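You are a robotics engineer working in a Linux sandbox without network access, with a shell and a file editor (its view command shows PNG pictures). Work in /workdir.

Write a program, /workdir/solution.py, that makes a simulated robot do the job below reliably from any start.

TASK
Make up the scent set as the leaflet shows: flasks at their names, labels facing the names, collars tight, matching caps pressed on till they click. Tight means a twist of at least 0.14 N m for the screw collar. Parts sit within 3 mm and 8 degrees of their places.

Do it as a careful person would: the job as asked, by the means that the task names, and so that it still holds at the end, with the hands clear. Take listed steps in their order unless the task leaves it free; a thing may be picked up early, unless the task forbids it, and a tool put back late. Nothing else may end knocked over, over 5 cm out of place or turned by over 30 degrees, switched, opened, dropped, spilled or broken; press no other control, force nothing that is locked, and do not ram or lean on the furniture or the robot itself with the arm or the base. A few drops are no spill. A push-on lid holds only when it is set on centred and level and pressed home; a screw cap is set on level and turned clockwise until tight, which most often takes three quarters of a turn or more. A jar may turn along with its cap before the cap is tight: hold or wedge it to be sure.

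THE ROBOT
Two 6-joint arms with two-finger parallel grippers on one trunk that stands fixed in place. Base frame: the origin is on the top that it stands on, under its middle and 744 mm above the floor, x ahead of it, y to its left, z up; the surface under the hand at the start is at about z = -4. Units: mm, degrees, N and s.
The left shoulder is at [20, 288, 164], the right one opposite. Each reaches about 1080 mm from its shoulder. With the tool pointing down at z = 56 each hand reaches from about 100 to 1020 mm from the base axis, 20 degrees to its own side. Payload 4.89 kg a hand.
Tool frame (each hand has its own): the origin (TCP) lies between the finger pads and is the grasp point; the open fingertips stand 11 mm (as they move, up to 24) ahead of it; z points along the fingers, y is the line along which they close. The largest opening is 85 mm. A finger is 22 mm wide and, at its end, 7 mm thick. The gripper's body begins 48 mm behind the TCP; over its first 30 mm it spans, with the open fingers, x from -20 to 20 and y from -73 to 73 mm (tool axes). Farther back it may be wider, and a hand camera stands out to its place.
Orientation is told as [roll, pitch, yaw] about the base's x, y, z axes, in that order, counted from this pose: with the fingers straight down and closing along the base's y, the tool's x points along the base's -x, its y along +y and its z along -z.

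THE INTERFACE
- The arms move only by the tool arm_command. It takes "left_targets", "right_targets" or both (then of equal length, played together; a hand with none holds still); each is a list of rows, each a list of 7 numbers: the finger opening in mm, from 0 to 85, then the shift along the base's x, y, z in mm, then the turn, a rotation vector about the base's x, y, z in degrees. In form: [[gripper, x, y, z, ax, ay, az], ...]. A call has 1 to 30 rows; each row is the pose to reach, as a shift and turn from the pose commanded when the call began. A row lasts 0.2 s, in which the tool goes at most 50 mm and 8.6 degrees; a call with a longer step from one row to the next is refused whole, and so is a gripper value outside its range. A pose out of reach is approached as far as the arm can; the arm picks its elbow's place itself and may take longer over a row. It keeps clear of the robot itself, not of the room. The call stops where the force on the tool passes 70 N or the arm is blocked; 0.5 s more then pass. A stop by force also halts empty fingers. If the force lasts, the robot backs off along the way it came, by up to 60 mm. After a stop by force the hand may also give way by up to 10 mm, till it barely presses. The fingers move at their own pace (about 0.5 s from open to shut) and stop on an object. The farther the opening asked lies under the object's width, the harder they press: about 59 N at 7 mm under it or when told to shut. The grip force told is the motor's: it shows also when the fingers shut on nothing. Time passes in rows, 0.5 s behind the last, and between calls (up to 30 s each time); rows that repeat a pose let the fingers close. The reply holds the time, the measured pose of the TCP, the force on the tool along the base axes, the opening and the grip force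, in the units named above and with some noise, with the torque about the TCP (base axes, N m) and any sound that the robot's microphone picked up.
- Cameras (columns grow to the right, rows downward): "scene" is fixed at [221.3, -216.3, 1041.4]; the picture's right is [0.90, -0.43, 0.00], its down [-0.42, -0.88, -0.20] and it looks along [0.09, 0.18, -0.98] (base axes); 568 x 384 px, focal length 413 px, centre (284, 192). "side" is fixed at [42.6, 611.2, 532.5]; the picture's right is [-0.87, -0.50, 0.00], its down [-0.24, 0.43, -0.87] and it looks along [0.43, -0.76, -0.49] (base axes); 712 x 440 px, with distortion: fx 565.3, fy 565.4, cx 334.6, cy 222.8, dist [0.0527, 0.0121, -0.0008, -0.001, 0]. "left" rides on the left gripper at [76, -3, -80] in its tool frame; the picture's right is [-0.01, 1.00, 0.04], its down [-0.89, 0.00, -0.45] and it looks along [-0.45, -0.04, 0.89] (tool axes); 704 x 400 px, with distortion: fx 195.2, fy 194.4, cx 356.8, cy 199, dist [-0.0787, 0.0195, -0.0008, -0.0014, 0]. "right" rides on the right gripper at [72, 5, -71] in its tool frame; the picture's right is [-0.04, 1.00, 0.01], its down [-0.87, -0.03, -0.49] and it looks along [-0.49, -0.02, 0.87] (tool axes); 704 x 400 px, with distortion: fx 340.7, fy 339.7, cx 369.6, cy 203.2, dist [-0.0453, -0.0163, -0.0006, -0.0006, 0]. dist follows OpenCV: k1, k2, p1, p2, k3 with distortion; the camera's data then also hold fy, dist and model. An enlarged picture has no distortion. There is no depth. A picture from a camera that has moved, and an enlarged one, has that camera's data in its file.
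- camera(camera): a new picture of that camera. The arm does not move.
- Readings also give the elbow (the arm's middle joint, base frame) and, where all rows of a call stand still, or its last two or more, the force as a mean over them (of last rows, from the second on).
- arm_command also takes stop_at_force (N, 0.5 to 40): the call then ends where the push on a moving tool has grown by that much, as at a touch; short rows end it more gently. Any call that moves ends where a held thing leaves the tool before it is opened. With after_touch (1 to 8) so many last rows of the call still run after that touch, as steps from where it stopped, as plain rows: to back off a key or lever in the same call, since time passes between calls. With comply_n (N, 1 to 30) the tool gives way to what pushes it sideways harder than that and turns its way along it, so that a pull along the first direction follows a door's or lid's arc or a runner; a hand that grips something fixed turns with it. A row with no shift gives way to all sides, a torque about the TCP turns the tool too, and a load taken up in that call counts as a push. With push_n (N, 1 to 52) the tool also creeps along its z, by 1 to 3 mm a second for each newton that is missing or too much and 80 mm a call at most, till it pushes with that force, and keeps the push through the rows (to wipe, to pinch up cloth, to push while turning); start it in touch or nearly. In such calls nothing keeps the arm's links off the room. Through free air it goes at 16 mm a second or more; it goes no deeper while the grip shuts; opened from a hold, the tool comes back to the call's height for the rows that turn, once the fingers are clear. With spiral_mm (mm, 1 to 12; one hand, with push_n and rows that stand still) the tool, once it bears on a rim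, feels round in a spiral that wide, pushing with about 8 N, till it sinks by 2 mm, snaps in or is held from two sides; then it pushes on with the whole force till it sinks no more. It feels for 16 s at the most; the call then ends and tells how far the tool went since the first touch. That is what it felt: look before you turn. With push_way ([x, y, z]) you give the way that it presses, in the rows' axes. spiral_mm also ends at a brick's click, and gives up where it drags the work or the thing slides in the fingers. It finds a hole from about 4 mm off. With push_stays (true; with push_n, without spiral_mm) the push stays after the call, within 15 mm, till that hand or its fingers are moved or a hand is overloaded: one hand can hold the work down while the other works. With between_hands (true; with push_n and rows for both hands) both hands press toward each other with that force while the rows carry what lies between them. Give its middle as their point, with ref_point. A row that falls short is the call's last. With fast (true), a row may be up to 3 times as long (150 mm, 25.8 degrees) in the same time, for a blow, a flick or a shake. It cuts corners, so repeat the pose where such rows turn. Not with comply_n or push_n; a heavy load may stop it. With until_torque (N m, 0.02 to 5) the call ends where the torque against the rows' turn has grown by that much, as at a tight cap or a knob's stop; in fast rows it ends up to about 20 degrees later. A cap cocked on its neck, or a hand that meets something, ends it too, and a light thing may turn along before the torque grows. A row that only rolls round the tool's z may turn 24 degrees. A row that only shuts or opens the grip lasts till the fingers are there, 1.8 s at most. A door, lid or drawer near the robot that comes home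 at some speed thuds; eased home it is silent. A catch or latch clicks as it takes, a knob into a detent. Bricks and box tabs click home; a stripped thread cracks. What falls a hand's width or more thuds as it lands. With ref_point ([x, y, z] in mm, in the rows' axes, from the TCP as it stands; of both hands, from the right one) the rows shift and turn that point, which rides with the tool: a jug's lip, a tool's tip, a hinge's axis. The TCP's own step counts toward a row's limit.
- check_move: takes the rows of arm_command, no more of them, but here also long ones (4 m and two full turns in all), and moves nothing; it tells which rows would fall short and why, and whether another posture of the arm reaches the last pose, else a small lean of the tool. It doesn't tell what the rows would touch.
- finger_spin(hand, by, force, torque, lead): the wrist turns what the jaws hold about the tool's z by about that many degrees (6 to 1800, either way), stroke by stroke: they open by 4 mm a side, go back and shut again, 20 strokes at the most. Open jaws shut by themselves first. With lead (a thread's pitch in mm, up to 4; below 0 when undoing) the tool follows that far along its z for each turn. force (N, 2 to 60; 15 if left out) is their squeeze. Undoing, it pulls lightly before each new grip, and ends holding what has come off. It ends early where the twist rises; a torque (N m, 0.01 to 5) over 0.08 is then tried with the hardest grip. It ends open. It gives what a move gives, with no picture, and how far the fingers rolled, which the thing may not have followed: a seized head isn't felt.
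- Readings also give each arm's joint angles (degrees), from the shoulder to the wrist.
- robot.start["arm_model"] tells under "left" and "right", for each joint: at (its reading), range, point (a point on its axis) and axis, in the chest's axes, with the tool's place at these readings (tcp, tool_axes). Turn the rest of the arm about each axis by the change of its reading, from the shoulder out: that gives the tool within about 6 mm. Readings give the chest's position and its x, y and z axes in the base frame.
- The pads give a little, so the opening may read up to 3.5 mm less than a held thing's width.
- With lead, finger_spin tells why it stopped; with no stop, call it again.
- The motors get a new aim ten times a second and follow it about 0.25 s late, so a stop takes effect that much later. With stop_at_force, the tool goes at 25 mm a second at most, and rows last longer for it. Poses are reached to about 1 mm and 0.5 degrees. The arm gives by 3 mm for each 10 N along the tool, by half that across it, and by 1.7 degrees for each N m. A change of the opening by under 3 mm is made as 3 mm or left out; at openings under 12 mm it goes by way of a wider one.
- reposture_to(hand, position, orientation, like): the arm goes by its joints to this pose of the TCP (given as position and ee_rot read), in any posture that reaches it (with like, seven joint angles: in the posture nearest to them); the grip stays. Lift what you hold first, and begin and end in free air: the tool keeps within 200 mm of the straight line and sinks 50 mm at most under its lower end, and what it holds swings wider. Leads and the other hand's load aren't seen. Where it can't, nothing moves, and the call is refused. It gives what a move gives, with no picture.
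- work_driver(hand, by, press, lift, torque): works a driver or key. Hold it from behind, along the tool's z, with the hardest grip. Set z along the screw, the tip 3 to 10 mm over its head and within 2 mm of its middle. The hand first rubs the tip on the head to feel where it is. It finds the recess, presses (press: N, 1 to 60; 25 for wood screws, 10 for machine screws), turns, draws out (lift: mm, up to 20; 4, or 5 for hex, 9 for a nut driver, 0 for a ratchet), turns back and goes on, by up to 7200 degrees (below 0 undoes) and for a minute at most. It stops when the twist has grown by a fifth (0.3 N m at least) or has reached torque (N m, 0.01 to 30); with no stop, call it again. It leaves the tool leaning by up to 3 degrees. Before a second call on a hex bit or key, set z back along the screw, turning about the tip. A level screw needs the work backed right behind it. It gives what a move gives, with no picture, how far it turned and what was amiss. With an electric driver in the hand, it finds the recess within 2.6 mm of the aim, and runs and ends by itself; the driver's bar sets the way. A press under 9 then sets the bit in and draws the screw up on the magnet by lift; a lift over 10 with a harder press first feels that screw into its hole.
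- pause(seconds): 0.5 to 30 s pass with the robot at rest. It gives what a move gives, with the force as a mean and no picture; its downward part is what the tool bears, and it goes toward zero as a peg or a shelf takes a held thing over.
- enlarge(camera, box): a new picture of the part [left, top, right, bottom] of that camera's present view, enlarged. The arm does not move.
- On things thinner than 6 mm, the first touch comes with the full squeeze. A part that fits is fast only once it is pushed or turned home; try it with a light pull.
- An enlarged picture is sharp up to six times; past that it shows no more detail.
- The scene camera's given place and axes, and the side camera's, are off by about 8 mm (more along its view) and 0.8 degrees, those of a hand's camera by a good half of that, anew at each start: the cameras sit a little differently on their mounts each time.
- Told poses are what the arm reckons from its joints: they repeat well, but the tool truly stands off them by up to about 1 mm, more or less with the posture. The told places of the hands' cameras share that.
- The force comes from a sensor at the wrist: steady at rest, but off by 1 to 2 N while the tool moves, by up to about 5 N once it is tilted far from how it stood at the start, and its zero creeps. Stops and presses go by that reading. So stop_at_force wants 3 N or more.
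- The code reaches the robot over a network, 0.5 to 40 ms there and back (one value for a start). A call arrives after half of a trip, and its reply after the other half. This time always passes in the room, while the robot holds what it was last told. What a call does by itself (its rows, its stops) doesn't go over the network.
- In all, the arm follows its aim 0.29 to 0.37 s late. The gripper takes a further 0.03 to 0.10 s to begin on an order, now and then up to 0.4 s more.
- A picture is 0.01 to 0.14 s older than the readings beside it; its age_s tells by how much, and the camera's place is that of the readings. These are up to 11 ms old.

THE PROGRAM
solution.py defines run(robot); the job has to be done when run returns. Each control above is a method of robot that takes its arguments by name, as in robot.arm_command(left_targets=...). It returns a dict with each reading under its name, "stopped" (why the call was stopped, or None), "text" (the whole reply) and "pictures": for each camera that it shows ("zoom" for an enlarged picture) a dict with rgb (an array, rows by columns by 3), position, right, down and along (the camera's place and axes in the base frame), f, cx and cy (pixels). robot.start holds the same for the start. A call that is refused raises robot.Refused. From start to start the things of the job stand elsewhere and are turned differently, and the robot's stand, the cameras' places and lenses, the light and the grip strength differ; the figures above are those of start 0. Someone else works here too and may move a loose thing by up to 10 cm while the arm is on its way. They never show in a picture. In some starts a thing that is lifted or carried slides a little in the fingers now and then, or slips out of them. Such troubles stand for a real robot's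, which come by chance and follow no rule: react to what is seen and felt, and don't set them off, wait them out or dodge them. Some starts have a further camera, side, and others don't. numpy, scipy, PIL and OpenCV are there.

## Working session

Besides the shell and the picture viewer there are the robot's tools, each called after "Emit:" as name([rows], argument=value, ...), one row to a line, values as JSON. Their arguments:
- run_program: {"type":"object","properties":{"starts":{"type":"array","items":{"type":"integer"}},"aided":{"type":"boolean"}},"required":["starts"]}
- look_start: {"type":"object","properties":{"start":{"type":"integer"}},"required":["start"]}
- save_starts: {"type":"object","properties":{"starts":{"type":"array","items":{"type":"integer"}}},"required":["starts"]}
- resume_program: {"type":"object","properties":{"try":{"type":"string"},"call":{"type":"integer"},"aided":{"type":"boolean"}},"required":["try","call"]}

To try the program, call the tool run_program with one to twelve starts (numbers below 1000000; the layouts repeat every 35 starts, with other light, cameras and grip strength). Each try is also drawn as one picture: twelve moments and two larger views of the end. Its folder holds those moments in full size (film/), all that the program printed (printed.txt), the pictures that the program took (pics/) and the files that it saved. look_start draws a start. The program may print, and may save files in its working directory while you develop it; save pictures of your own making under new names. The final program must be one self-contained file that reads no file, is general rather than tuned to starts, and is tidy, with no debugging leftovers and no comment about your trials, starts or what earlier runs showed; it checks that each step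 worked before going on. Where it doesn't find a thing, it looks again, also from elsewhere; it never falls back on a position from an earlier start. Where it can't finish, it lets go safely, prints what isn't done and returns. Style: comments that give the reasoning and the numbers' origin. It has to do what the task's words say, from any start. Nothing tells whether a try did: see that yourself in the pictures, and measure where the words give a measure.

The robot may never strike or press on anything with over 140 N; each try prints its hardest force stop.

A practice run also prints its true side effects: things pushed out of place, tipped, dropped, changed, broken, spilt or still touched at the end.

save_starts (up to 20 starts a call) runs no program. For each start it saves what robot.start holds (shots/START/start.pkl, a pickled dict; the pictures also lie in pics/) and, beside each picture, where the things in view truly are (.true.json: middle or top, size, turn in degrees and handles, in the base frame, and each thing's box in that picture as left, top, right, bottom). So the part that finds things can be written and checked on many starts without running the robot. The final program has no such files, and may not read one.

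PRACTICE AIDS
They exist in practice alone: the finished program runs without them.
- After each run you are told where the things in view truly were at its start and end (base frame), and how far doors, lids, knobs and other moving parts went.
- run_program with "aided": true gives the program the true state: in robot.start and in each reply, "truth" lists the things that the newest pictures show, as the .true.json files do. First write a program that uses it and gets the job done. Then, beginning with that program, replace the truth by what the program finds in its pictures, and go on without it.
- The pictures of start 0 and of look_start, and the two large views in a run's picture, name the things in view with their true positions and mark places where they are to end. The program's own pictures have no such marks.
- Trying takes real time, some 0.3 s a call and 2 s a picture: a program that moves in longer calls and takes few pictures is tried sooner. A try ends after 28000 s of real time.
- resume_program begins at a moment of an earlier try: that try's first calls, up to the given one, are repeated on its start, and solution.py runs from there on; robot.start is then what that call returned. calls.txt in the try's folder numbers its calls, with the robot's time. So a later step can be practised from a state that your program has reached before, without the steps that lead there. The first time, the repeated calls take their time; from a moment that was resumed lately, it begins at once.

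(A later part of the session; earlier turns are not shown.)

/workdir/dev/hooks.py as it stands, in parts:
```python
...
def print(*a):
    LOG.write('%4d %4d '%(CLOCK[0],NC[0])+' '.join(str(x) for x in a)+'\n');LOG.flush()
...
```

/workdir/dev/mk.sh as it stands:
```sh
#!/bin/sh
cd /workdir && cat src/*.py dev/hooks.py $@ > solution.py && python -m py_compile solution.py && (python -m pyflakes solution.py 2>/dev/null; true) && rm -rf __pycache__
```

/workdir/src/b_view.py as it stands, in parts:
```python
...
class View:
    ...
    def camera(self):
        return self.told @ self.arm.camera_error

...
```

```bash
cd /workdir && cat > dev/x.py <<'E'
def _run(robot):
    np.set_printoptions(precision=3)
    def rel():
        T=robot.camera(camera='right')['truth']
        return [t['yaw'] for t in T if t['name']=='rose flask' or t['name']=='screw collar' and t['centre'][2]>60]
    for i in range(3):
        r=robot.finger_spin(hand='right',by=1400,force=3,lead=2.0,torque=0.06)
        if r['stopped']:break
    print(rel())
    R=robot._r
    def steps(a,n):
        o=[]
        for i in range(n):
            r=R.arm_command(right_targets=[[0,0,0,0,0,0,a]]);o.append((r['right_ee_rot'][2],r['right_ft_torque'][2]))
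        print(o,r['right_force'],rel())
    r=robot.arm_command(right_targets=[[0,0,0,0,0,0,0]])
    r=robot.arm_command(right_targets=[[0,0,0,-5,0,0,0]])
    steps(2,12);steps(-2,14)
    r=robot.arm_command(right_targets=[[0,0,0,0,0,0,-2.*i] for i in range(1,31)],push_n=20,until_torque=.45);print(r['right_ee_rot'],rel())
    r=robot.arm_command(right_targets=[[0,0,0,-5,0,0,0]])
    steps(2,12)
def verdict(r):pass
E
dev/mk.sh dev/x.py
```

```text
(no output)
```

Emit:
resume_program(try="016_start6", call=462, aided=true)

```text
start 6: the program ran to its end; ended at 699 s after 49 calls; force stops 0; side effects: sc collar3 is still touched; picture: runs/019_start6/film.png
truly, at the start (base frame, mm): rose flask middle [336.0, 287.0, 42.0], turned -21.0 degrees; spray pump middle [428.0, 264.0, 53.0], turned 21.0 degrees; violet flask middle [209.0, 248.0, 42.0], turned -80.0 degrees; spray pump middle [425.0, 214.0, 53.0], turned -101.0 degrees; lime flask middle [325.0, 167.0, 42.0], turned -59.0 degrees; spray pump middle [421.0, 165.0, 53.0], turned -79.0 degrees; amber flask middle [260.0, 325.0, 42.0], turned -69.0 degrees; spray pump middle [393.0, 107.0, 49.0], turned 154.0 degrees; screw collar middle [210.0, -211.0, 18.0], turned -94.0 degrees; pink flask cap middle [335.0, -292.0, 22.0], turned -152.0 degrees; screw collar middle [195.0, -308.0, 18.0], turned 174.0 degrees; purple flask cap middle [257.0, -322.0, 22.0], turned 97.0 degrees; screw collar middle [319.0, -150.0, 18.0], turned 132.0 degrees; green flask cap middle [448.0, -134.0, 22.0], turned -26.0 degrees; screw collar middle [359.0, -324.0, 18.0], turned -1.0 degrees; orange flask cap middle [369.0, -206.0, 22.0], turned -55.0 degrees
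truly, at the end (base frame, mm): rose flask middle [259.0, 76.0, 52.0], turned -94.0 degrees; spray pump middle [241.0, -125.0, 70.0], turned -83.0 degrees; violet flask middle [253.0, 8.0, 52.0], turned -95.0 degrees; lime flask middle [247.0, -58.0, 52.0], turned -95.0 degrees; spray pump middle [253.0, 8.0, 70.0], turned -96.0 degrees; amber flask middle [240.0, -125.0, 52.0], turned -95.0 degrees; spray pump middle [258.0, 76.0, 70.0], turned 127.0 degrees; screw collar middle [210.0, -210.0, 18.0], turned -94.0 degrees; pink flask cap middle [335.0, -292.0, 22.0], turned -152.0 degrees; screw collar middle [195.0, -308.0, 18.0], turned 174.0 degrees; purple flask cap middle [257.0, -322.0, 22.0], turned 97.0 degrees; screw collar middle [319.0, -149.0, 18.0], turned 132.0 degrees; green flask cap middle [448.0, -134.0, 22.0], turned -26.0 degrees; screw collar middle [259.0, 76.0, 87.0], turned 69.0 degrees; orange flask cap middle [369.0, -206.0, 22.0], turned -55.0 degrees; marble stand middle [245.0, -24.0, 20.0], turned -95.0 degrees
```

```bash
cd /workdir && sed "s/  */ /g" runs/019_start6/log.txt | cut -c1-360
```

```text
 637 1 > {'hand': 'right', 'by': 1400, 'force': 3, 'lead': 2.0, 'torque': 0.06} [258.1, 74.9, 105.6] F [-0.3, 0.0, -0.1] w 37.5 {'fingers rolled': 1050.0, 'strokes': 7}
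 660 2 > {'hand': 'right', 'by': 1400, 'force': 3, 'lead': 2.0, 'torque': 0.06} [258.5, 73.9, 105.7] F [-0.2, 0.1, 0.1] w 37.3 {'stopped': 'the twist at the wrist rose to the torque asked for', 'fingers rolled': 38.0, 'strokes': 2}
 660 3 [-93.0, 63.0]
 662 6 [(84.2, -0.18), (86.2, -0.17), (88.3, -0.12), (90.6, -0.08), (92.6, -0.05), (94.5, -0.05), (96.5, -0.03), (98.5, -0.02), (100.7, -0.03), (102.4, -0.02), (104.5, -0.03), (106.5, -0.03)] [-1.7, -0.1, 12.8] [-93.0, 86.0]
 662 7 [(105.0, 0.0), (102.7, 0.02), (101.0, 0.02), (98.9, 0.02), (96.7, 0.02), (94.6, 0.03), (92.9, 0.03), (90.8, 0.06), (88.9, 0.09), (87.0, 0.12), (85.2, 0.11), (82.9, 0.22), (81.2, 0.25), (79.2, 0.32)] [-1.8, -3.3, 13.4] [-96.0, 59.0]
 687 8 > {'push_n': 20, 'until_torque': 0.45} [258.2, 75.0, 105.8] F [0.5, -0.1, 1.6] w 25.7 {'stopped': 'stopped in row 9 (right hand): the torque grew by the amount asked; the commanded pose is '}
 687 9 [0.3, 0.5, 64.9] [-97.0, 45.0]
 688 11 [(66.8, -0.12), (68.4, -0.29), (70.1, -0.46), (72.0, -0.47), (74.1, -0.4), (76.2, -0.33), (78.2, -0.29), (80.4, -0.26), (82.6, -0.21), (84.4, -0.19), (86.6, -0.14), (88.9, -0.08)] [-1.9, -2.4, 13.5] [-94.0, 69.0]
```

```bash
cd /workdir && cat > dev/x.py <<'E'
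def _run(robot):
    def rel():
        T=robot.camera(camera='scene')['truth']+robot.camera(camera='right')['truth']
        return {t['name']:(t['centre'][:2],t['yaw']) for t in T if t['name'] in('amber flask','rose flask') or t['name']=='screw collar' and t['centre'][2]>60}
    def mid():
        r=robot.pause(seconds=.5);a=r['right_joint angles'][-1]
        robot.arm_command(right_targets=[[38,0,0,0,0,0,a*i/10] for i in range(1,11)])
    for k,(F,back) in enumerate(((10,80),(10,130),(20,80),(6,80),(6,0))):
        for i in range(3):
            r=robot.finger_spin(hand='right',by=1400,force=F,lead=2.0,torque=0.06)
            if r['stopped']:break
        print(rel())
        if not back:break
        mid()
        r=robot.arm_command(right_targets=[[0,0,0,0,0,0,0]])
        r=robot._r.arm_command(right_targets=[[0,0,0,0,0,0,0]]*5+[[0,0,0,0,0,0,back*i/20] for i in range(1,21)]+[[38,0,0,0,0,0,back]],push_n=15)
        mid();print(rel())
def verdict(r):pass
E
dev/mk.sh dev/x.py
```

```text
(no output)
```

Emit:
resume_program(try="016_start6", call=462, aided=true)

```text
start 6: the program ran to its end; ended at 775 s after 48 calls; force stops 0; side effects: the hand isn't clear of sc rose; picture: runs/020_start6/film.png
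truly, at the start (base frame, mm): rose flask middle [336.0, 287.0, 42.0], turned -21.0 degrees; spray pump middle [428.0, 264.0, 53.0], turned 21.0 degrees; violet flask middle [209.0, 248.0, 42.0], turned -80.0 degrees; spray pump middle [425.0, 214.0, 53.0], turned -101.0 degrees; lime flask middle [325.0, 167.0, 42.0], turned -59.0 degrees; spray pump middle [421.0, 165.0, 53.0], turned -79.0 degrees; amber flask middle [260.0, 325.0, 42.0], turned -69.0 degrees; spray pump middle [393.0, 107.0, 49.0], turned 154.0 degrees; screw collar middle [210.0, -211.0, 18.0], turned -94.0 degrees; pink flask cap middle [335.0, -292.0, 22.0], turned -152.0 degrees; screw collar middle [195.0, -308.0, 18.0], turned 174.0 degrees; purple flask cap middle [257.0, -322.0, 22.0], turned 97.0 degrees; screw collar middle [319.0, -150.0, 18.0], turned 132.0 degrees; green flask cap middle [448.0, -134.0, 22.0], turned -26.0 degrees; screw collar middle [359.0, -324.0, 18.0], turned -1.0 degrees; orange flask cap middle [369.0, -206.0, 22.0], turned -55.0 degrees
truly, at the end (base frame, mm): rose flask middle [261.0, 74.0, 52.0], turned -99.0 degrees; spray pump middle [223.0, -124.0, 70.0], turned -88.0 degrees; violet flask middle [248.0, 8.0, 52.0], turned -100.0 degrees; spray pump middle [237.0, -58.0, 70.0], turned 148.0 degrees; lime flask middle [237.0, -58.0, 52.0], turned -100.0 degrees; spray pump middle [249.0, 8.0, 70.0], turned -102.0 degrees; amber flask middle [224.0, -124.0, 52.0], turned -100.0 degrees; spray pump middle [261.0, 74.0, 70.0], turned 125.0 degrees; screw collar middle [210.0, -211.0, 18.0], turned -94.0 degrees; pink flask cap middle [335.0, -292.0, 22.0], turned -152.0 degrees; screw collar middle [195.0, -308.0, 18.0], turned 174.0 degrees;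 purple flask cap middle [257.0, -322.0, 22.0], turned 97.0 degrees; screw collar middle [319.0, -149.0, 18.0], turned 132.0 degrees; green flask cap middle [448.0, -134.0, 22.0], turned -26.0 degrees; screw collar middle [261.0, 74.0, 87.0], turned 96.0 degrees; orange flask cap middle [369.0, -206.0, 22.0], turned -55.0 degrees
```

```bash
cd /workdir && sed "s/  */ /g" runs/020_start6/log.txt | cut -c1-260
```

```text
 637 1 > {'hand': 'right', 'by': 1400, 'force': 10, 'lead': 2.0, 'torque': 0.06} [258.1, 74.9, 105.6] F [-0.3, 0.0, -0.1] w 37.5 {'fingers rolled': 1050.0, 'strokes': 7}
 660 2 > {'hand': 'right', 'by': 1400, 'force': 10, 'lead': 2.0, 'torque': 0.06} [258.5, 73.9, 105.7] F [-0.2, 0.1, 0.1] w 37.3 {'stopped': 'the twist at the wrist rose to the torque asked for', 'fingers rolled': 38.0, 'strokes': 2}
 660 4 {'rose flask': ([258.0, 75.0], -93.0), 'amber flask': ([245.0, -127.0], -94.0), 'screw collar': ([258.0, 75.0], 63.0)}
 674 11 {'rose flask': ([258.0, 75.0], -92.0), 'amber flask': ([245.0, -127.0], -94.0), 'screw collar': ([258.0, 75.0], 138.0)}
 688 12 > {'hand': 'right', 'by': 1400, 'force': 10, 'lead': 2.0, 'torque': 0.06} [259.1, 74.3, 104.1] F [0.1, -0.4, 0.5] w 37.5 {'stopped': 'the twist at the wrist rose to the torque asked for', 'fingers rolled': 61.0, 'strokes': 3}
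 688 14 {'rose flask': ([258.0, 74.0], -97.0), 'amber flask': ([229.0, -126.0], -98.0), 'screw collar': ([258.0, 74.0], 59.0)}
 703 21 {'rose flask': ([259.0, 74.0], -98.0), 'amber flask': ([229.0, -126.0], -98.0), 'screw collar': ([259.0, 74.0], -176.0)}
 718 22 > {'hand': 'right', 'by': 1400, 'force': 20, 'lead': 2.0, 'torque': 0.06} [259.8, 74.5, 101.0] F [0.4, 0.3, 0.6] w 38.3 {'stopped': 'the twist at the wrist rose to the torque asked for', 'fingers rolled': 102.0, 'strokes': 3}
 718 24 {'rose flask': ([260.0, 74.0], -99.0), 'amber flask': ([224.0, -125.0], -100.0), 'screw collar': ([260.0, 74.0], 54.0)}
 733 31 {'rose flask': ([260.0, 74.0], -100.0), 'amber flask': ([224.0, -125.0], -100.0), 'screw collar': ([260.0, 74.0], 131.0)}
 747 32 > {'hand': 'right', 'by': 1400, 'force': 6, 'lead': 2.0, 'torque': 0.06} [259.1, 74.7, 98.8] F [0.3, 0.1, 0.0] w 37.3 {'stopped': 'the twist at the wrist rose to the torque asked for', 'fingers rolled': 61.0, 'strokes': 3}
 747 34 {'rose flask': ([260.0, 74.0], -99.0), 'amber flask': ([224.0, -125.0], -100.0), 'screw collar': ([260.0, 74.0], 54.0)}
 762 41 {'rose flask': ([260.0, 74.0], -102.0), 'amber flask': ([224.0, -125.0], -100.0), 'screw collar': ([260.0, 74.0], 128.0)}
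 774 42 > {'hand': 'right', 'by': 1400, 'force': 6, 'lead': 2.0, 'torque': 0.06} [260.1, 74.0, 98.4] F [0.2, -0.2, -0.1] w 37.3 {'stopped': 'the twist at the wrist rose to the torque asked for', 'fingers rolled': 21.0, 'strokes': 2}
 774 44 {'rose flask': ([261.0, 74.0], -99.0), 'amber flask': ([224.0, -124.0], -100.0), 'screw collar': ([261.0, 74.0], 96.0)}
```

```bash
cd /workdir && wc -l src/*.py && cat src/a_head.py src/b_view.py src/c_arm.py
```

```text
  107 src/a_head.py
  307 src/b_view.py
  174 src/c_arm.py
   85 src/d_parts.py
  225 src/e_see.py
   69 src/f_grasp.py
  193 src/g_bench.py
  366 src/h_job.py
 1526 total
"""Make up the scent set: flasks into the tray, then pumps, collars and caps.

Units are mm, degrees and N. A pose is a 4 x 4 matrix in the base frame.
"""
import contextlib
import copy
import itertools
from collections import namedtuple
from functools import cache, cached_property

import cv2
import numpy as np
from scipy import ndimage, signal
from scipy.spatial import ConvexHull
from scipy.spatial.transform import Rotation


class Failed(Exception):
    """A step did not work; the message says what was seen or felt."""


class BeyondArm(Failed):
    """The arm at work can't find or reach a part; the other arm may."""


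# ---------------------------------------------------------------- geometry

UP = np.array([0.0, 0.0, 1.0])
TOOL_DOWN = np.diag([-1.0, 1.0, -1.0])  # the tool's axes at roll, pitch, yaw = 0


def turn(vector):
    return Rotation.from_rotvec(np.array(vector, float), degrees=True).as_matrix()


def turn_vector(axes):
    return Rotation.from_matrix(axes).as_rotvec(degrees=True)


def pose(position=(0, 0, 0), axes=np.eye(3)):
    matrix = np.eye(4)
    matrix[:3, :3] = axes
    matrix[:3, 3] = position
    return matrix


def shifted(frame, shift):
    return pose(frame[:3, 3] + shift, frame[:3, :3])


def rigid(frame):
    """The frame without the scale that a thing's frame carries."""
    return pose(frame[:3, 3], frame[:3, :3] / length(frame[:3, 0]))


def inverse(frame):
    return np.linalg.inv(frame)


def apply(frame, points):
    return np.asarray(points, float) @ frame[:3, :3].T + frame[:3, 3]


def length(vector):
    return np.linalg.norm(vector, axis=-1)


def unit(vector):
    return vector / np.maximum(length(vector), 1e-9)[..., None]


def level(heading):
    """The level unit vector with this heading."""
    return turn(UP * heading)[:, 0]


def heading_of(vector):
    return np.degrees(np.arctan2(vector[1], vector[0]))


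def wrap(angle, period=360):
    return (angle + period / 2) % period - period / 2


def swing(start, end):
    """The rotation vector of the shortest turn between two directions."""
    return unit(np.cross(start, end)) * angle_between(start, end)


def angle_between(a, b):
    return np.degrees(np.arctan2(length(np.cross(a, b)), a @ b))


def tool_axes(yaw, lean=(0, 0, 0)):
    """Fingers down, turned by yaw, then leant by a level rotation vector."""
    return turn(lean) @ turn(UP * yaw) @ TOOL_DOWN


def yaw_and_lean(frame):
    lean = swing(-UP, frame[:3, 2])
    return heading_of(-turn(lean).T @ frame[:3, 0]), lean


def box_corners(x, y, z):
    return np.array(list(itertools.product(x, y, z)), float)


# ---------------------------------------------------------------- shapes

def ring(radius, z, corners=32):
    angles = np.arange(corners) * 2 * np.pi / corners
    return np.column_stack([radius * np.cos(angles), radius * np.sin(angles), [z] * corners])


def rectangle(x, y, z):
    return np.array([(x[0], y[0], z), (x[1], y[0], z), (x[1], y[1], z), (x[0], y[1], z)], float)


def lathed(*profile):
    """The points of a convex solid of revolution, from (radius, z) pairs."""
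    return np.vstack([ring(radius, z) for radius, z in profile])


def hidden_by(faces, points, eye):
    """Which points a convex solid, given by its faces' equations, hides from the eye."""
    start = points @ faces[:, :3].T + faces[:, 3]
    rate = (eye - points) @ faces[:, :3].T + 1e-9
    crossing = -start / rate
    enter = np.where(rate < 0, crossing, 0).max(1)
    leave = np.where(rate > 0, crossing, 1).min(1)
    return np.maximum(enter, 0) < leave


class Shape:
    """Convex pieces, and flat loops (anticlockwise from outside) that are drawn on them."""

    def __init__(self, pieces, loops=(), spacing=1.5):
        self.pieces, self.loops, self.points = pieces, loops, np.vstack(pieces)
        self.faces, edges = [], []
        for piece in self.pieces:
            hull = ConvexHull(piece)
            self.faces.append(np.unique(hull.equations.round(4), axis=0))
            normals = hull.equations[:, :3]
            for face, corner in np.ndindex(hull.neighbors.shape):
                other = hull.neighbors[face, corner]
                if face < other and normals[face] @ normals[other] < 0.999:
                    ends = piece[np.delete(hull.simplices[face], corner)]
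                    edges.append((*ends, normals[face], normals[other]))
        for loop in loops:
            normal = unit(np.cross(loop[1] - loop[0], loop[2] - loop[1]))
            edges += [(a, b, normal, normal) for a, b in zip(loop, np.roll(loop, -1, axis=0))]
        samples = []
        for a, b, left, right in edges:
            count = max(round(length(b - a) / spacing), 1)
            samples += [(a + (b - a) * (i + 0.5) / count, unit(b - a), left, right)
                        for i in range(count)]
        self.samples = np.array(samples)

    def hides(self, points, eye, margin=0.0):
        return np.any([hidden_by(faces - [0, 0, 0, margin], points, eye)
                       for faces in self.faces], axis=0)

    def outline(self, eye):
        """Points and tangents of the silhouette, creases and loops that the eye sees."""
        points, tangents, left, right = self.samples.transpose(1, 0, 2)
        sight = unit(eye - points)
        facing = [(normal * sight).sum(1) for normal in (left, right)]
        bend = (left * right).sum(1)
        drawn = ((bend < 0.5) | (bend > 0.999)) & (np.minimum(*facing) > 0.15)
        keep = np.flatnonzero((facing[0] * facing[1] < 0) | drawn)
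        keep = keep[~self.hides(points[keep], eye, margin=-0.1)]
        return points[keep], tangents[keep]


def lowest(shape, frame):
    return apply(frame, shape.points)[:, 2].min()


def tip_ahead(opening):
    """How far the fingertips stand ahead of the TCP: they swing out from 11 to 24 mm."""
    return np.interp(opening, [0, 27, 40, 60, 85], [24.3, 23.0, 21.6, 18.2, 11.0])


def finger_pieces(opening):
    """Pads, finger backs and knuckles of both fingers, in the tool's frame."""
    inner, tip = opening / 2, tip_ahead(opening)
    pad = box_corners([-11, 11], [inner, inner + 7], [tip - 38, tip])
    back = np.vstack([box_corners([-9, 9], [inner, inner + 8], [tip - 2]),
                      box_corners([-9, 9], [inner, inner + 15], [tip - 36])])
    knuckle = np.vstack([box_corners([-14, 14], [inner, inner + 31], [tip - 56, tip - 40]),
                         box_corners([-20, 20], [0, 38 + inner * 0.8], [-75, -50])])
    return [piece * [1, side, 1] for piece in (pad, back, knuckle) for side in (1, -1)]


# ---------------------------------------------------------------- pictures

def camera_pose(picture):
    axes = np.column_stack([picture["right"], picture["down"], picture["along"]])
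    return pose(picture["position"], Rotation.from_matrix(axes).as_matrix())


class View:
    """An undistorted picture from a hand's camera."""

    def __init__(self, picture, arm):
        self.arm, self.told = arm, camera_pose(picture)
        fingers = Shape(finger_pieces(arm.width), spacing=100)
        self.blockers = [(fingers, self.told @ inverse(arm.mount))]
        self.f, self.centre = picture["f"], np.array([picture["cx"], picture["cy"]]) - 0.5
        self.rgb = cv2.GaussianBlur(picture["rgb"].astype(np.float32), (0, 0), 0.8)
        self.size = np.array(self.rgb.shape[1::-1])

    def behind(self, things):
        """The same view, minding that these (shape, frame) pairs hide what is behind them."""
        view = copy.copy(self)
        view.blockers = self.blockers + things
        return view

    @cached_property
    def hsv(self):
        return cv2.split(cv2.cvtColor(self.rgb / self.arm.white, cv2.COLOR_RGB2HSV))

    @property
    def camera(self):
        return self.told @ self.arm.camera_error

    @property
    def eye(self):
        return self.camera[:3, 3]

    def project(self, points):
        seen = apply(inverse(self.camera), points)
        return seen[..., :2] / np.maximum(seen[..., 2:], 1) * self.f + self.centre

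    def pixels_per_mm(self, points):
        return self.f / np.maximum((points - self.eye) @ self.camera[:3, 2], 1)

    def at_height(self, pixel, z):
        ray = self.camera[:3, :3] @ [*((pixel - self.centre) / self.f), 1]
        return self.eye + ray * (z - self.eye[2]) / ray[2]

    def sees(self, points):
        pixels = self.project(points)
        seen = ((pixels > 3) & (pixels < self.size - 4)).all(1)
        for shape, frame in self.blockers:
            back = inverse(frame)
            seen[seen] = ~shape.hides(apply(back, points[seen]), apply(back, self.eye), 0.7)
        return seen

    def unblocked(self):
        """A mask of the pixels that nothing known hides, without the picture's border."""
        blocked = np.any([self.silhouette(*thing) for thing in self.blockers], axis=0)
        return np.pad(np.float32(~blocked)[1:-1, 1:-1], 1)

    def sample(self, image, pixels):
        maps = np.array(pixels, np.float32).reshape(len(pixels), -1, 2)
        values = cv2.remap(image, maps, None, cv2.INTER_LINEAR, borderMode=cv2.BORDER_REPLICATE)
        return values.reshape(pixels.shape[:-1] + image.shape[2:])

    def colours_at(self, points):
        return self.sample(self.rgb, self.project(points)) / self.arm.white

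    def silhouette(self, shape, frame, zoom=1.0, corner=(0, 0), size=None):
        mask = np.zeros((self.size if size is None else size)[::-1], np.uint8)
        for piece in shape.pieces:
            pixels = (self.project(apply(frame, piece)) + 0.5) * zoom - 0.5 - corner
            hull = cv2.convexHull(np.round(np.clip(pixels, -9999, 9999) * 16).astype(np.int32))
            cv2.fillConvexPoly(mask, hull, 1, shift=4)
        return mask

    def edges(self, shape, frame, reach):
        """Look across the shape's outline, by reach to each side, for steps in colour."""
        local, tangents = shape.outline(apply(inverse(frame), self.eye))
        seen = self.sees(apply(frame, local))
        local, tangents = local[seen], tangents[seen]
        if len(local) < 8:
            return None
        points = apply(frame, local)
        pixels, density = self.project(points), self.pixels_per_mm(points)
        along = unit(self.project(apply(frame, local + 0.1 * tangents)) - pixels)
        across = along[:, ::-1] * [1, -1]
        half = int(reach * density.max()) + 3
        offsets = np.arange(-half - 1, half + 2)
        line = pixels[:, None] + offsets[:, None] * across[:, None]
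        colours = np.mean([self.sample(self.rgb, line + (side * density[:, None] * along)[:, None])
                           for side in (-0.5, 0, 0.5)], axis=0)
        # The plain step places an edge without bias; as a share of the brightness, it
        # rates edges in shade and in light alike.
        change = colours[:, 2:] - colours[:, :-2]
        step = length(change)
        contrast = length(change / (colours[:, 1:-1] + 20))[:, 1:-1]
        before, at, after = step[:, :-2], step[:, 1:-1], step[:, 2:]
        peaks = (at >= before) & (at > after) & (contrast > 0.035)
        place = offsets[2:-2] + (before - after) / np.minimum(2 * (before - 2 * at + after), -1e-6)
        away = place / (reach * density[:, None] + 1)
        worth = np.where(peaks, np.sqrt(contrast) * np.exp(-np.minimum(away ** 2, 50)), 0)
        best = np.arange(len(local)), worth.argmax(1)
        strength = np.where(peaks[best], np.minimum(contrast[best] / 0.12, 1), 0)
        found = pixels + across * np.where(peaks[best], place[best], 0)[:, None]
        return Edges(self, local, found, across / density[:, None], strength)


class Edges:
    """Where one view shows the edges that belong to points of a shape."""

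    def __init__(self, view, points, pixels, mm_across, strength):
        self.view, self.points, self.pixels = view, points, pixels
        self.mm_across, self.strength = mm_across, strength

    def misses(self, frame):
        pixels = self.view.project(apply(frame, self.points))
        return ((pixels - self.pixels) * self.mm_across).sum(1)


def varied(frame, change, about=None):
    """The frame after a shift, a turn and a growth (percent). They are told in the pose
    'about', or else along the base's axes from the frame's origin."""
    about = pose(frame[:3, 3]) if about is None else rigid(about)
    step = pose(change[:3], turn(change[3:6]) * (1 + change[6] / 100))
    return about @ step @ inverse(about) @ frame


NEAR = 4, 3, 2, 1.2, 0.7, 0.6  # how far a fit looks for edges, round by round


def fit(views, shape, frame, spread, reaches=NEAR, about=None):
    """Move the shape till its outline lies on the views' edges.

    spread tells how far the first guess may be off in each entry of varied(); 0 is fixed.
    Gives the support (the share of the outline that has an edge under it) and the frame.
    """
    basis = np.diag(np.array(spread, float))[:, np.flatnonzero(spread)]
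    state = np.zeros(basis.shape[1])

    def at(state):
        return varied(frame, basis @ state, about)

    for reach in reaches:
        found = [edges for view in views if (edges := view.edges(shape, at(state), reach))]
        if not found:
            return 0.0, frame

        def misses(state):
            moved = at(state)
            return np.concatenate([edges.misses(moved) for edges in found])

        strength = np.concatenate([edges.strength for edges in found])
        state = solve(misses, state, strength, reach / 3)
    return np.mean(strength * (np.abs(misses(state)) < reaches[-1] * 0.8)), at(state)


def fit_nearby(views, shape, frame, spread, changes, reaches=NEAR, about=None):
    """Like fit, but unless that sits well at once, also from these changes of the frame."""
    trials = []
    for change in ([0] * 7, *changes):
        trials.append(fit(views, shape, varied(frame, change, about), spread, reaches, about))
        if trials[-1][0] > 0.85:
            break
    return best_of(trials)


def each_way(*steps):
    """Changes for varied(): one step at a time, forth and back."""
    changes = np.eye(7)[:len(steps)] * np.array(steps)[:, None]
    return [sign * change for change in changes if change.any() for sign in (1, -1)]


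def solve(misses, state, strength, tolerance):
    """Gauss-Newton with Cauchy weights; the state has a unit prior about zero."""
    for _ in range(4):
        miss = misses(state)
        slopes = np.column_stack([(misses(state + step) - miss) * 100
                                  for step in np.eye(len(state)) / 100])
        weighted = slopes.T * strength / (1 + (miss / tolerance) ** 2)
        state = state - np.linalg.solve(weighted @ slopes + 0.2 * np.eye(len(state)),
                                        weighted @ miss + 0.2 * state)
    return state


def slide(view, shape, frames, evidence, reach, grain=1.0):
    """Slide each frame level to where its silhouette best covers the evidence.

    evidence is a picture from 0 to 1. Gives a (score, frame) pair for each frame; the score is
    the mean evidence inside the silhouette less that in a band round it, as far as seen.
    """
    middle = shape.points.mean(0)
    zoom = 1 / (grain * view.pixels_per_mm(apply(frames[0], middle)))
    clear = view.unblocked()
    layers = [cv2.resize(np.float32(layer), None, fx=zoom, fy=zoom, interpolation=cv2.INTER_AREA)
              for layer in (evidence * clear, clear)]
    play, results = int(reach / grain), []
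    for frame in frames:
        pixels = np.clip(view.project(apply(frame, shape.points)), -view.size, 2 * view.size)
        corner = (pixels.min(0) * zoom).astype(int) - 6
        size = (pixels.max(0) * zoom).astype(int) + 7 - corner
        inside = np.float32(view.silhouette(shape, frame, zoom, corner, size))
        band = cv2.dilate(inside, np.ones((9, 9))) - inside
        cut = np.column_stack([np.eye(2), play - corner])
        windows = [cv2.warpAffine(layer, cut, tuple(size + 2 * play)) for layer in layers]
        means = []
        for area in (inside, band):
            total, seen = (cv2.matchTemplate(window, area, cv2.TM_CCORR) for window in windows)
            means.append(total / np.maximum(seen, area.sum() / 2 + 1))
        _, score, _, best = cv2.minMaxLoc(means[0] - 0.7 * means[1])
        old = apply(frame, middle)
        new = view.at_height(view.project(old) + (np.array(best) - play) / zoom, old[2])
        results.append((score, shifted(frame, new - old)))
    return results


def best_of(results):
    return max(results, key=lambda result: result[0])


# ---------------------------------------------------------------- arms

ROW_MM, ROW_DEG, ROWS = 42.0, 7.5, 30  # a little inside the interface's limits
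WRIST_RANGE = 165.0                    # joint 6 ends at 175 degrees


class Arm:
    """One arm with its gripper and its camera."""

    def __init__(self, robot, side):
        self.robot, self.side = robot, side
        self.mirror = 1 if side == "left" else -1
        self.foot = np.array(robot.start["arm_model"][side]["point"][0], float)
        self.heard = ""
        self.read(robot.start)
        self.aim, self.opening = self.tool, min(self.width, 85.0)
        self.lens = robot.start["pictures"][side]
        self.mount = inverse(self.tool) @ camera_pose(self.lens)
        self.camera_lean = -np.degrees(np.arcsin(self.mount[0, 2]))
        self.camera_error = np.eye(4)
        self.white, self.table_saturation = np.ones(3, np.float32), 0.3

    def read(self, reply):
        def value(name):
            return np.array(reply[f"{self.side}_{name}"], float)

        axes = Rotation.from_euler("xyz", value("ee_rot"), degrees=True).as_matrix()
        self.tool = pose(value("position"), axes @ TOOL_DOWN)
        self.force, self.width = value("force"), float(value("gripper_width"))
        self.heard += str(reply.get("heard") or "")
        return reply

    @property
    def position(self):
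        return self.tool[:3, 3].copy()

    def rows(self, steps):
        """Rows for these poses, with rotation vectors that run on past half a turn."""
        rows, last = [], np.zeros(3)
        for step in steps:
            vector = turn_vector(step[:3, :3] @ self.aim[:3, :3].T)
            last = min((vector + unit(vector) * 360 * turns for turns in (-1, 0, 1)),
                       key=lambda other: length(other - last))
            rows.append([self.opening, *(step[:3, 3] - self.aim[:3, 3]), *last])
        return np.array(rows).tolist()

    def play(self, steps, **options):
        """One call. Rows count from the commanded pose, which self.aim keeps track of."""
        reply = self.read(self.robot.arm_command(**{f"{self.side}_targets": self.rows(steps)},
                                                 **options))
        miss = self.position - steps[-1][:3, 3]
        twist = turn_vector(self.tool[:3, :3] @ steps[-1][:3, :3].T)
        if reply["stopped"]:
            share = 1.0
        elif length(self.force) > 2.5:  # the arm gives way, its command does not
            share = 0.0
        else:  # friction leaves about 0.3 mm by chance; a lasting miss is an error of the aim
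            share = 0.25 if length(miss) < 1.5 and length(twist) < 1 else 1.0
        self.aim = varied(steps[-1], [*(miss * share), *(twist * share), 0])
        return reply

    def grip(self, opening):
        self.opening = float(np.clip(opening, 0, 85))
        return self.play([self.aim])

    def middle_axes(self, tool):
        """The tool's axes at this pose, but with joint 6 in the middle of its range.

        From the arm model: the wrist's centre lies 242 mm behind the TCP and 133 mm
        beside the arm's plane, and joint 6 reads zero when the tool's x lies in that plane.
        """
        wrist = (apply(tool, [0, 0, -242]) - self.foot)[:2]
        aside = np.degrees(np.arcsin(min(133 / length(wrist), 1)))
        across = level(heading_of(wrist) + self.mirror * aside + 90)
        z = tool[:3, 2]
        x = unit(np.cross(across, z))
        return np.column_stack([x, np.cross(z, x), z])

    def middle_yaw(self, tool):
        return yaw_and_lean(self.middle_axes(tool))[0]

    def bulk(self, tool):
        """Points on the gripper's body, on the camera, and under the two wrist joints."""
        body = lathed((38, -80), (42, -150))[::4]
        camera = apply(self.mount, box_corners([-24, 24], [-24, 24], [-28, 3]))
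        wrist = apply(tool, [0, 0, -242])
        joints = [lathed((45, -45))[::4] + wrist + self.middle_axes(tool)[:, 0] * back
                  for back in (0, 100)]
        return np.vstack([apply(tool, body), apply(tool, camera), *joints])

    def wrist_angle(self, tool):
        return wrap(yaw_and_lean(tool)[0] - self.middle_yaw(tool))

    def line(self, start, end, count):
        """Places between two poses: straight, but bent round the foot, where the arm can't go."""
        places = np.linspace(start[:3, 3], end[:3, 3], count)
        out = (places - self.foot) * [1, 1, 0]
        least = np.linspace(*np.minimum(length(out[[0, -1]]), 300), count)
        return places + unit(out) * np.maximum(least - length(out), 0)[:, None]

    def leg(self, start, end):
        """Poses from start to end, a row apart, turning the way round that joint 6 allows."""
        yaws = [self.middle_yaw(tool) + self.wrist_angle(tool) for tool in (start, end)]
        leans = [yaw_and_lean(tool)[1] for tool in (start, end)]
        sweep = abs(yaws[1] - yaws[0]) + length(leans[1] - leans[0])
        way = 20 * length(np.diff(self.line(start, end, 21), axis=0)).max()
        count = int(max(way / ROW_MM, sweep / ROW_DEG)) + 2
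        steps = zip(self.line(start, end, count),
                    np.linspace(*yaws, count), np.linspace(*leans, count))
        return [pose(place, tool_axes(yaw, lean)) for place, yaw, lean in steps][1:]

    def path(self, stations):
        legs = zip([self.aim, *stations], stations)
        return [step for start, end in legs if not np.allclose(start, end)
                for step in self.leg(start, end)] or [self.aim]

    def can_reach(self, *stations):
        if any(abs(self.wrist_angle(tool)) > WRIST_RANGE for tool in stations[1:]):
            return False
        rows = self.rows(self.path(stations))
        picks = np.unique(np.linspace(0, len(rows) - 1, ROWS).round().astype(int))
        reply = self.robot.check_move(**{f"{self.side}_targets": [rows[i] for i in picks]})
        return f"{self.side} hand would fall short" not in reply

    def move(self, *stations):
        steps = self.path(stations)
        for first in range(0, len(steps), ROWS):
            reply = self.play(steps[first:first + ROWS])
            if reply["stopped"]:
                raise Failed(f"the {self.side} arm {reply['stopped']}")

    def feel(self, target, pace):
        """Go straight on, by pace mm a row, till 5 N tell of a touch. Gives the way left."""
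        start, end = self.aim[:3, 3], target[:3, 3]
        places = np.linspace(start, end, int(length(end - start) / pace) + 2)[1:]
        steps = [pose(place, target[:3, :3]) for place in places]
        for first in range(0, len(steps), ROWS):
            if self.play(steps[first:first + ROWS], stop_at_force=5)["stopped"]:
                break
        return (end - self.position) @ unit(end - start)

    def rise(self, height):
        self.move(shifted(self.aim, UP * height))

    def route(self, target, height, start=None):
        """Stations: up to this height, across, and down to the target."""
        ends = self.aim if start is None else start, target
        return *(shifted(tool, UP * max(height - tool[2, 3], 0)) for tool in ends), target

    def picture(self, points=None):
        """An enlarged, undistorted picture of these points, or of the whole view."""
        size = np.array(self.lens["rgb"].shape[1::-1])
        low, high = np.zeros(2), size
        if points is not None:
            seen = apply(inverse(self.tool @ self.mount @ self.camera_error), points)
            slope = seen[:, :2] / np.maximum(seen[:, 2:], 10)
            pixels = slope * self.lens["f"] + [self.lens["cx"], self.lens["cy"]]
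            middle = np.clip((pixels.min(0) + pixels.max(0)) / 2, size / 12, size * 11 / 12)
            half = np.maximum(np.ptp(pixels, axis=0) / 2, size / 12)  # sharp up to six times
            low, high = np.maximum(middle - half, 0), np.minimum(middle + half, size)
        reply = self.robot.enlarge(camera=self.side, box=[int(v) for v in (*low, *high)])
        return View(reply["pictures"]["zoom"], self)

    def viewpoint(self, point, heading, slant, distance, ahead=25):
        """The tool's pose from which the camera sees a point.

        The line of sight has this heading, leans by slant from the vertical and by ahead
        from the tool's z (the camera's own axis leans by 20 to 30 degrees).
        """
        axes = tool_axes(heading, level(heading - 90) * (slant - ahead))
        sight = axes @ turn([0, -ahead, 0])[:, 2]
        return pose(point - sight * distance - axes @ self.mount[:3, 3], axes)
```

```bash
cd /workdir && cat src/d_parts.py src/f_grasp.py
```

```text
# ---------------------------------------------------------------- the parts

# Sizes were measured in calibrated close views, for a tray with a pitch of 66.3 mm. The whole
# set scales with the tray; each thing's frame carries that scale.
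# The tray's frame lies on its top amid the pockets, with the name tags toward -x.
POCKETS = [(1.5 - index) * 66.3 for index in range(4)]  # along the tray's y
TRAY_HEIGHT, POCKET_DEPTH = 25.0, 15.7
TRAY = Shape([box_corners([-39.05, 31.75], [-136.5, 136.5], [-0.01, 0])],
             [rectangle((-35.7, -21.3), (y - 24.25, y + 24.25), 0.3) for y in POCKETS]
             + [rectangle((-17, 17), (y - 17, y + 17), 0) for y in POCKETS], spacing=3)
ROUND_POCKET = Shape([box_corners([-38, 38], [-38, 38], [0, 20])])  # what a close view takes in


def flask_shape():
    corner = ring(2.3, 0, 12)[:4] + [14, 14, 0]
    square = np.vstack([corner @ turn(UP * angle).T for angle in (0, 90, 180, 270)])
    body = np.vstack([square, square + UP * 54.5, square * 0.96 + UP * 55.7, ring(8.4, 57.3)])
    return Shape([body, lathed((8.2, 56), (8.2, 67.8))], [ring(6.15, 67.8)])


LABEL = box_corners([-16.3], range(-9, 10, 2), range(19, 51))  # on a flask's -x face
PUMP_HEAD = Shape([lathed((5.95, 58), (5.95, 80.7), (5.15, 81.7)),
                   lathed((8.7, 56.9), (8.7, 58.5))], [ring(5.15, 81.7)])
WHOLE_PUMP = Shape(PUMP_HEAD.pieces + [lathed((1.9, 0), (1.9, 41)),
                                       lathed((4.5, 40), (4.5, 57.5))], [ring(5.15, 81.7)])
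COLLAR_SHAPE = Shape([lathed((12.7, 0), (12.7, 15.4), (10.7, 16.5)), lathed((9.3, 15), (9.3, 20.7))],
                     [ring(9.6, 0)[::-1], ring(12.7, 15.4), ring(6.6, 20.7)])
CAP_SHAPE = Shape([lathed((13.45, 0), (13.45, 27), (11.9, 29.2)), lathed((13.7, 0.9), (13.7, 3.9))],
                  [ring(10.4, 0)[::-1], ring(13.45, 27), ring(11.9, 29.2)])

# A part's frame has its origin at its lower end and z up its axis. Along that axis, heart is
# the middle of what shows best, and the fingertips come down to tips. Counted from the
# pocket's floor, its lower end meets the work at entry, comes to rest at touch, is home at seat.
# sure is a score of identify() that the part reaches and its look-alikes don't.
Kind = namedtuple("Kind", "name shape width top heart tips entry touch seat sure")
FLASK = Kind("flask", flask_shape(), 32.6, 67.9, 28.0, 29.0, POCKET_DEPTH, 0.0, 0.0, 0.58)
PUMP = Kind("pump", WHOLE_PUMP, 11.9, 81.7, 62.0, 61.5, 67.9, 11.5, 11.5, 0.62)
COLLAR = Kind("collar", COLLAR_SHAPE, 25.0, 20.7, 10.0, 3.5, 93.2, 63.5, 58.4, 0.66)
CAP = Kind("cap", CAP_SHAPE, 26.9, 29.2, 14.5, 7.0, 93.2, 75.3, 74.0, 0.68)
STEPS = FLASK, PUMP, COLLAR, CAP  # the leaflet's order


@cache
def stack_under(kind):
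    """The parts that come before this one, put together, as one shape in the flask's frame."""
    parts = STEPS[:STEPS.index(kind)]
    return Shape([piece + UP * part.seat for part in parts for piece in part.shape.pieces],
                 [loop + UP * part.seat for part in parts for loop in part.shape.loops])


# Hue, its play and the least saturation, once a picture is balanced on the tray's white top.
# A scent's tag, flask and cap share one colour.
SCENTS = "rose", "violet", "lime", "amber"
TINTS = {"rose": (340, 24, 0.2), "violet": (281, 22, 0.28), "lime": (98, 22, 0.36),
         "amber": (28, 17, 0.6), "gold": (42, 16, 0.5),
         "mat": (228, 28, 0.06), "table": (120, 50, 0.08)}


def ramp(excess, width):
    return np.clip(0.5 + excess / width, 0, 1)


def tinted(view, tint):
    """How well each pixel fits a tint, from 0 to 1."""
    hue, saturation, brightness = view.hsv
    if tint == "pale":
        ground = np.maximum(tinted(view, "mat"), tinted(view, "table"))
        light = ramp(brightness / np.median(brightness) - 0.8, 0.2)
        return ramp(0.25 - saturation, 0.1) * light * (1 - ground * ramp(saturation - 0.1, 0.04))
    middle, play, least = TINTS[tint]
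    if tint == "lime":  # the table is green too, but duller
        least = max(least, view.arm.table_saturation + 0.13)
    return ramp(play - np.abs(wrap(hue - middle)), 8) * ramp(saturation - least, least / 4)


def bare_ground(view):
    """A mask of the wide stretches of mat and of table in a view."""
    saturation = view.hsv[1]
    ground = np.zeros(saturation.shape, bool)
    for tint, most in (("mat", 0.35), ("table", view.arm.table_saturation + 0.13)):
        patches, _ = ndimage.label((tinted(view, tint) > 0.5) & (saturation < most))
        ground |= (np.bincount(patches.ravel())[patches] > ground.size / 100) & (patches > 0)
    return cv2.medianBlur(np.uint8(ground), 5)


# ---------------------------------------------------------------- choosing a grasp

SPARE = 7.0      # air between each open pad and the part
STEEPEST = 58.0  # leant any farther, the gripper's body would touch the table


def slant_of(tool, frame):
    """How far the tool will lean once the part that it holds is upright."""
    return angle_between(tool[:3, 2], -frame[:3, 2])


def grasps(kind, frame):
    """Tool poses that pinch the part across its axis, closing along a level line."""
    axes = rigid(frame)[:3, :3]
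    lines = np.array([axes @ level(yaw) for yaw in range(0, 360, 90 if kind is FLASK else 15)])
    lines = lines[np.abs(lines[:, 2]) < np.abs(lines[:, 2]).min() + 0.1]
    tools = []
    for y, lean in itertools.product(lines, (0, 15, -15, 30, -30, 44, -44, 57, -57)):
        z = turn(y * lean) @ unit(y * y[2] - UP)
        way = axes.T @ z
        # The 22 mm wide fingertip is set so that its leading corner ends at the given height.
        corner = 11 * length(way[:2])
        height = kind.tips + corner if way[2] < 0.3 else kind.top - 9 - corner
        if way[2] > 0.1 and kind is PUMP:  # the pads would lie on its flange
            continue
        tip = apply(frame, [*11 * way[:2], height])
        tip[2] = max(tip[2], lowest(kind.shape, frame) + 2.5 + 11 * length(z[:2]))
        tools.append(pose(tip - z * tip_ahead(kind.width),
                          np.column_stack([np.cross(y, z), y, z])))
    return tools


class Room:
    """Free space: a point is free where some view sees bare mat or table through it."""

    def __init__(self, views, floor, kind, frame):
        self.floor, self.kind, self.maps = floor, kind, []
        for view in views:
            rim = int(5 * view.pixels_per_mm(frame[:3, 3])) // 2 * 2 + 3
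            part = cv2.dilate(view.silhouette(kind.shape, frame), np.ones((rim, rim)))
            free = np.uint8((bare_ground(view) | part) * view.unblocked())
            inside, outside = (cv2.distanceTransform(mask, cv2.DIST_L2, 3)
                               for mask in (free, 1 - free))
            self.maps.append((view, np.pad((inside - outside)[1:-1, 1:-1], 1,
                                           constant_values=-1e5)))

    def clearance(self, points):
        return np.max([headroom(self.floor, points)]
                      + [view.sample(gaps, view.project(points)) / view.pixels_per_mm(points)
                         for view, gaps in self.maps], axis=0)

    def costs(self, arm, tools):
        """For each pose of the open hand, how deep it comes into what may be occupied."""
        fingers = np.vstack(finger_pieces(self.kind.width + 2 * SPARE))
        points = np.array([np.vstack([apply(tool, fingers), arm.bulk(tool)]) for tool in tools])
        gaps = self.clearance(points)
        over_mat = points[:, len(fingers):, 2] - self.floor[2, 3]
        gaps[:, len(fingers):] = np.minimum(gaps[:, len(fingers):], over_mat)
        depths = np.clip(8 - gaps, 0, 40)
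        return (depths ** 3).sum(1) ** (1 / 3) / 2 + 100 * (over_mat.min(1) < 3)


def headroom(floor, points):
    """How far points are above all things. Baskets and finished flasks are 105 to 115 mm tall;
    the leaflet rises behind the mat, leaning back, to 240 mm."""
    x, _, z = np.moveaxis(apply(inverse(floor), points), -1, 0)
    return np.minimum(z - 115, np.maximum(z - 245, 210 + 0.35 * z - x))
```

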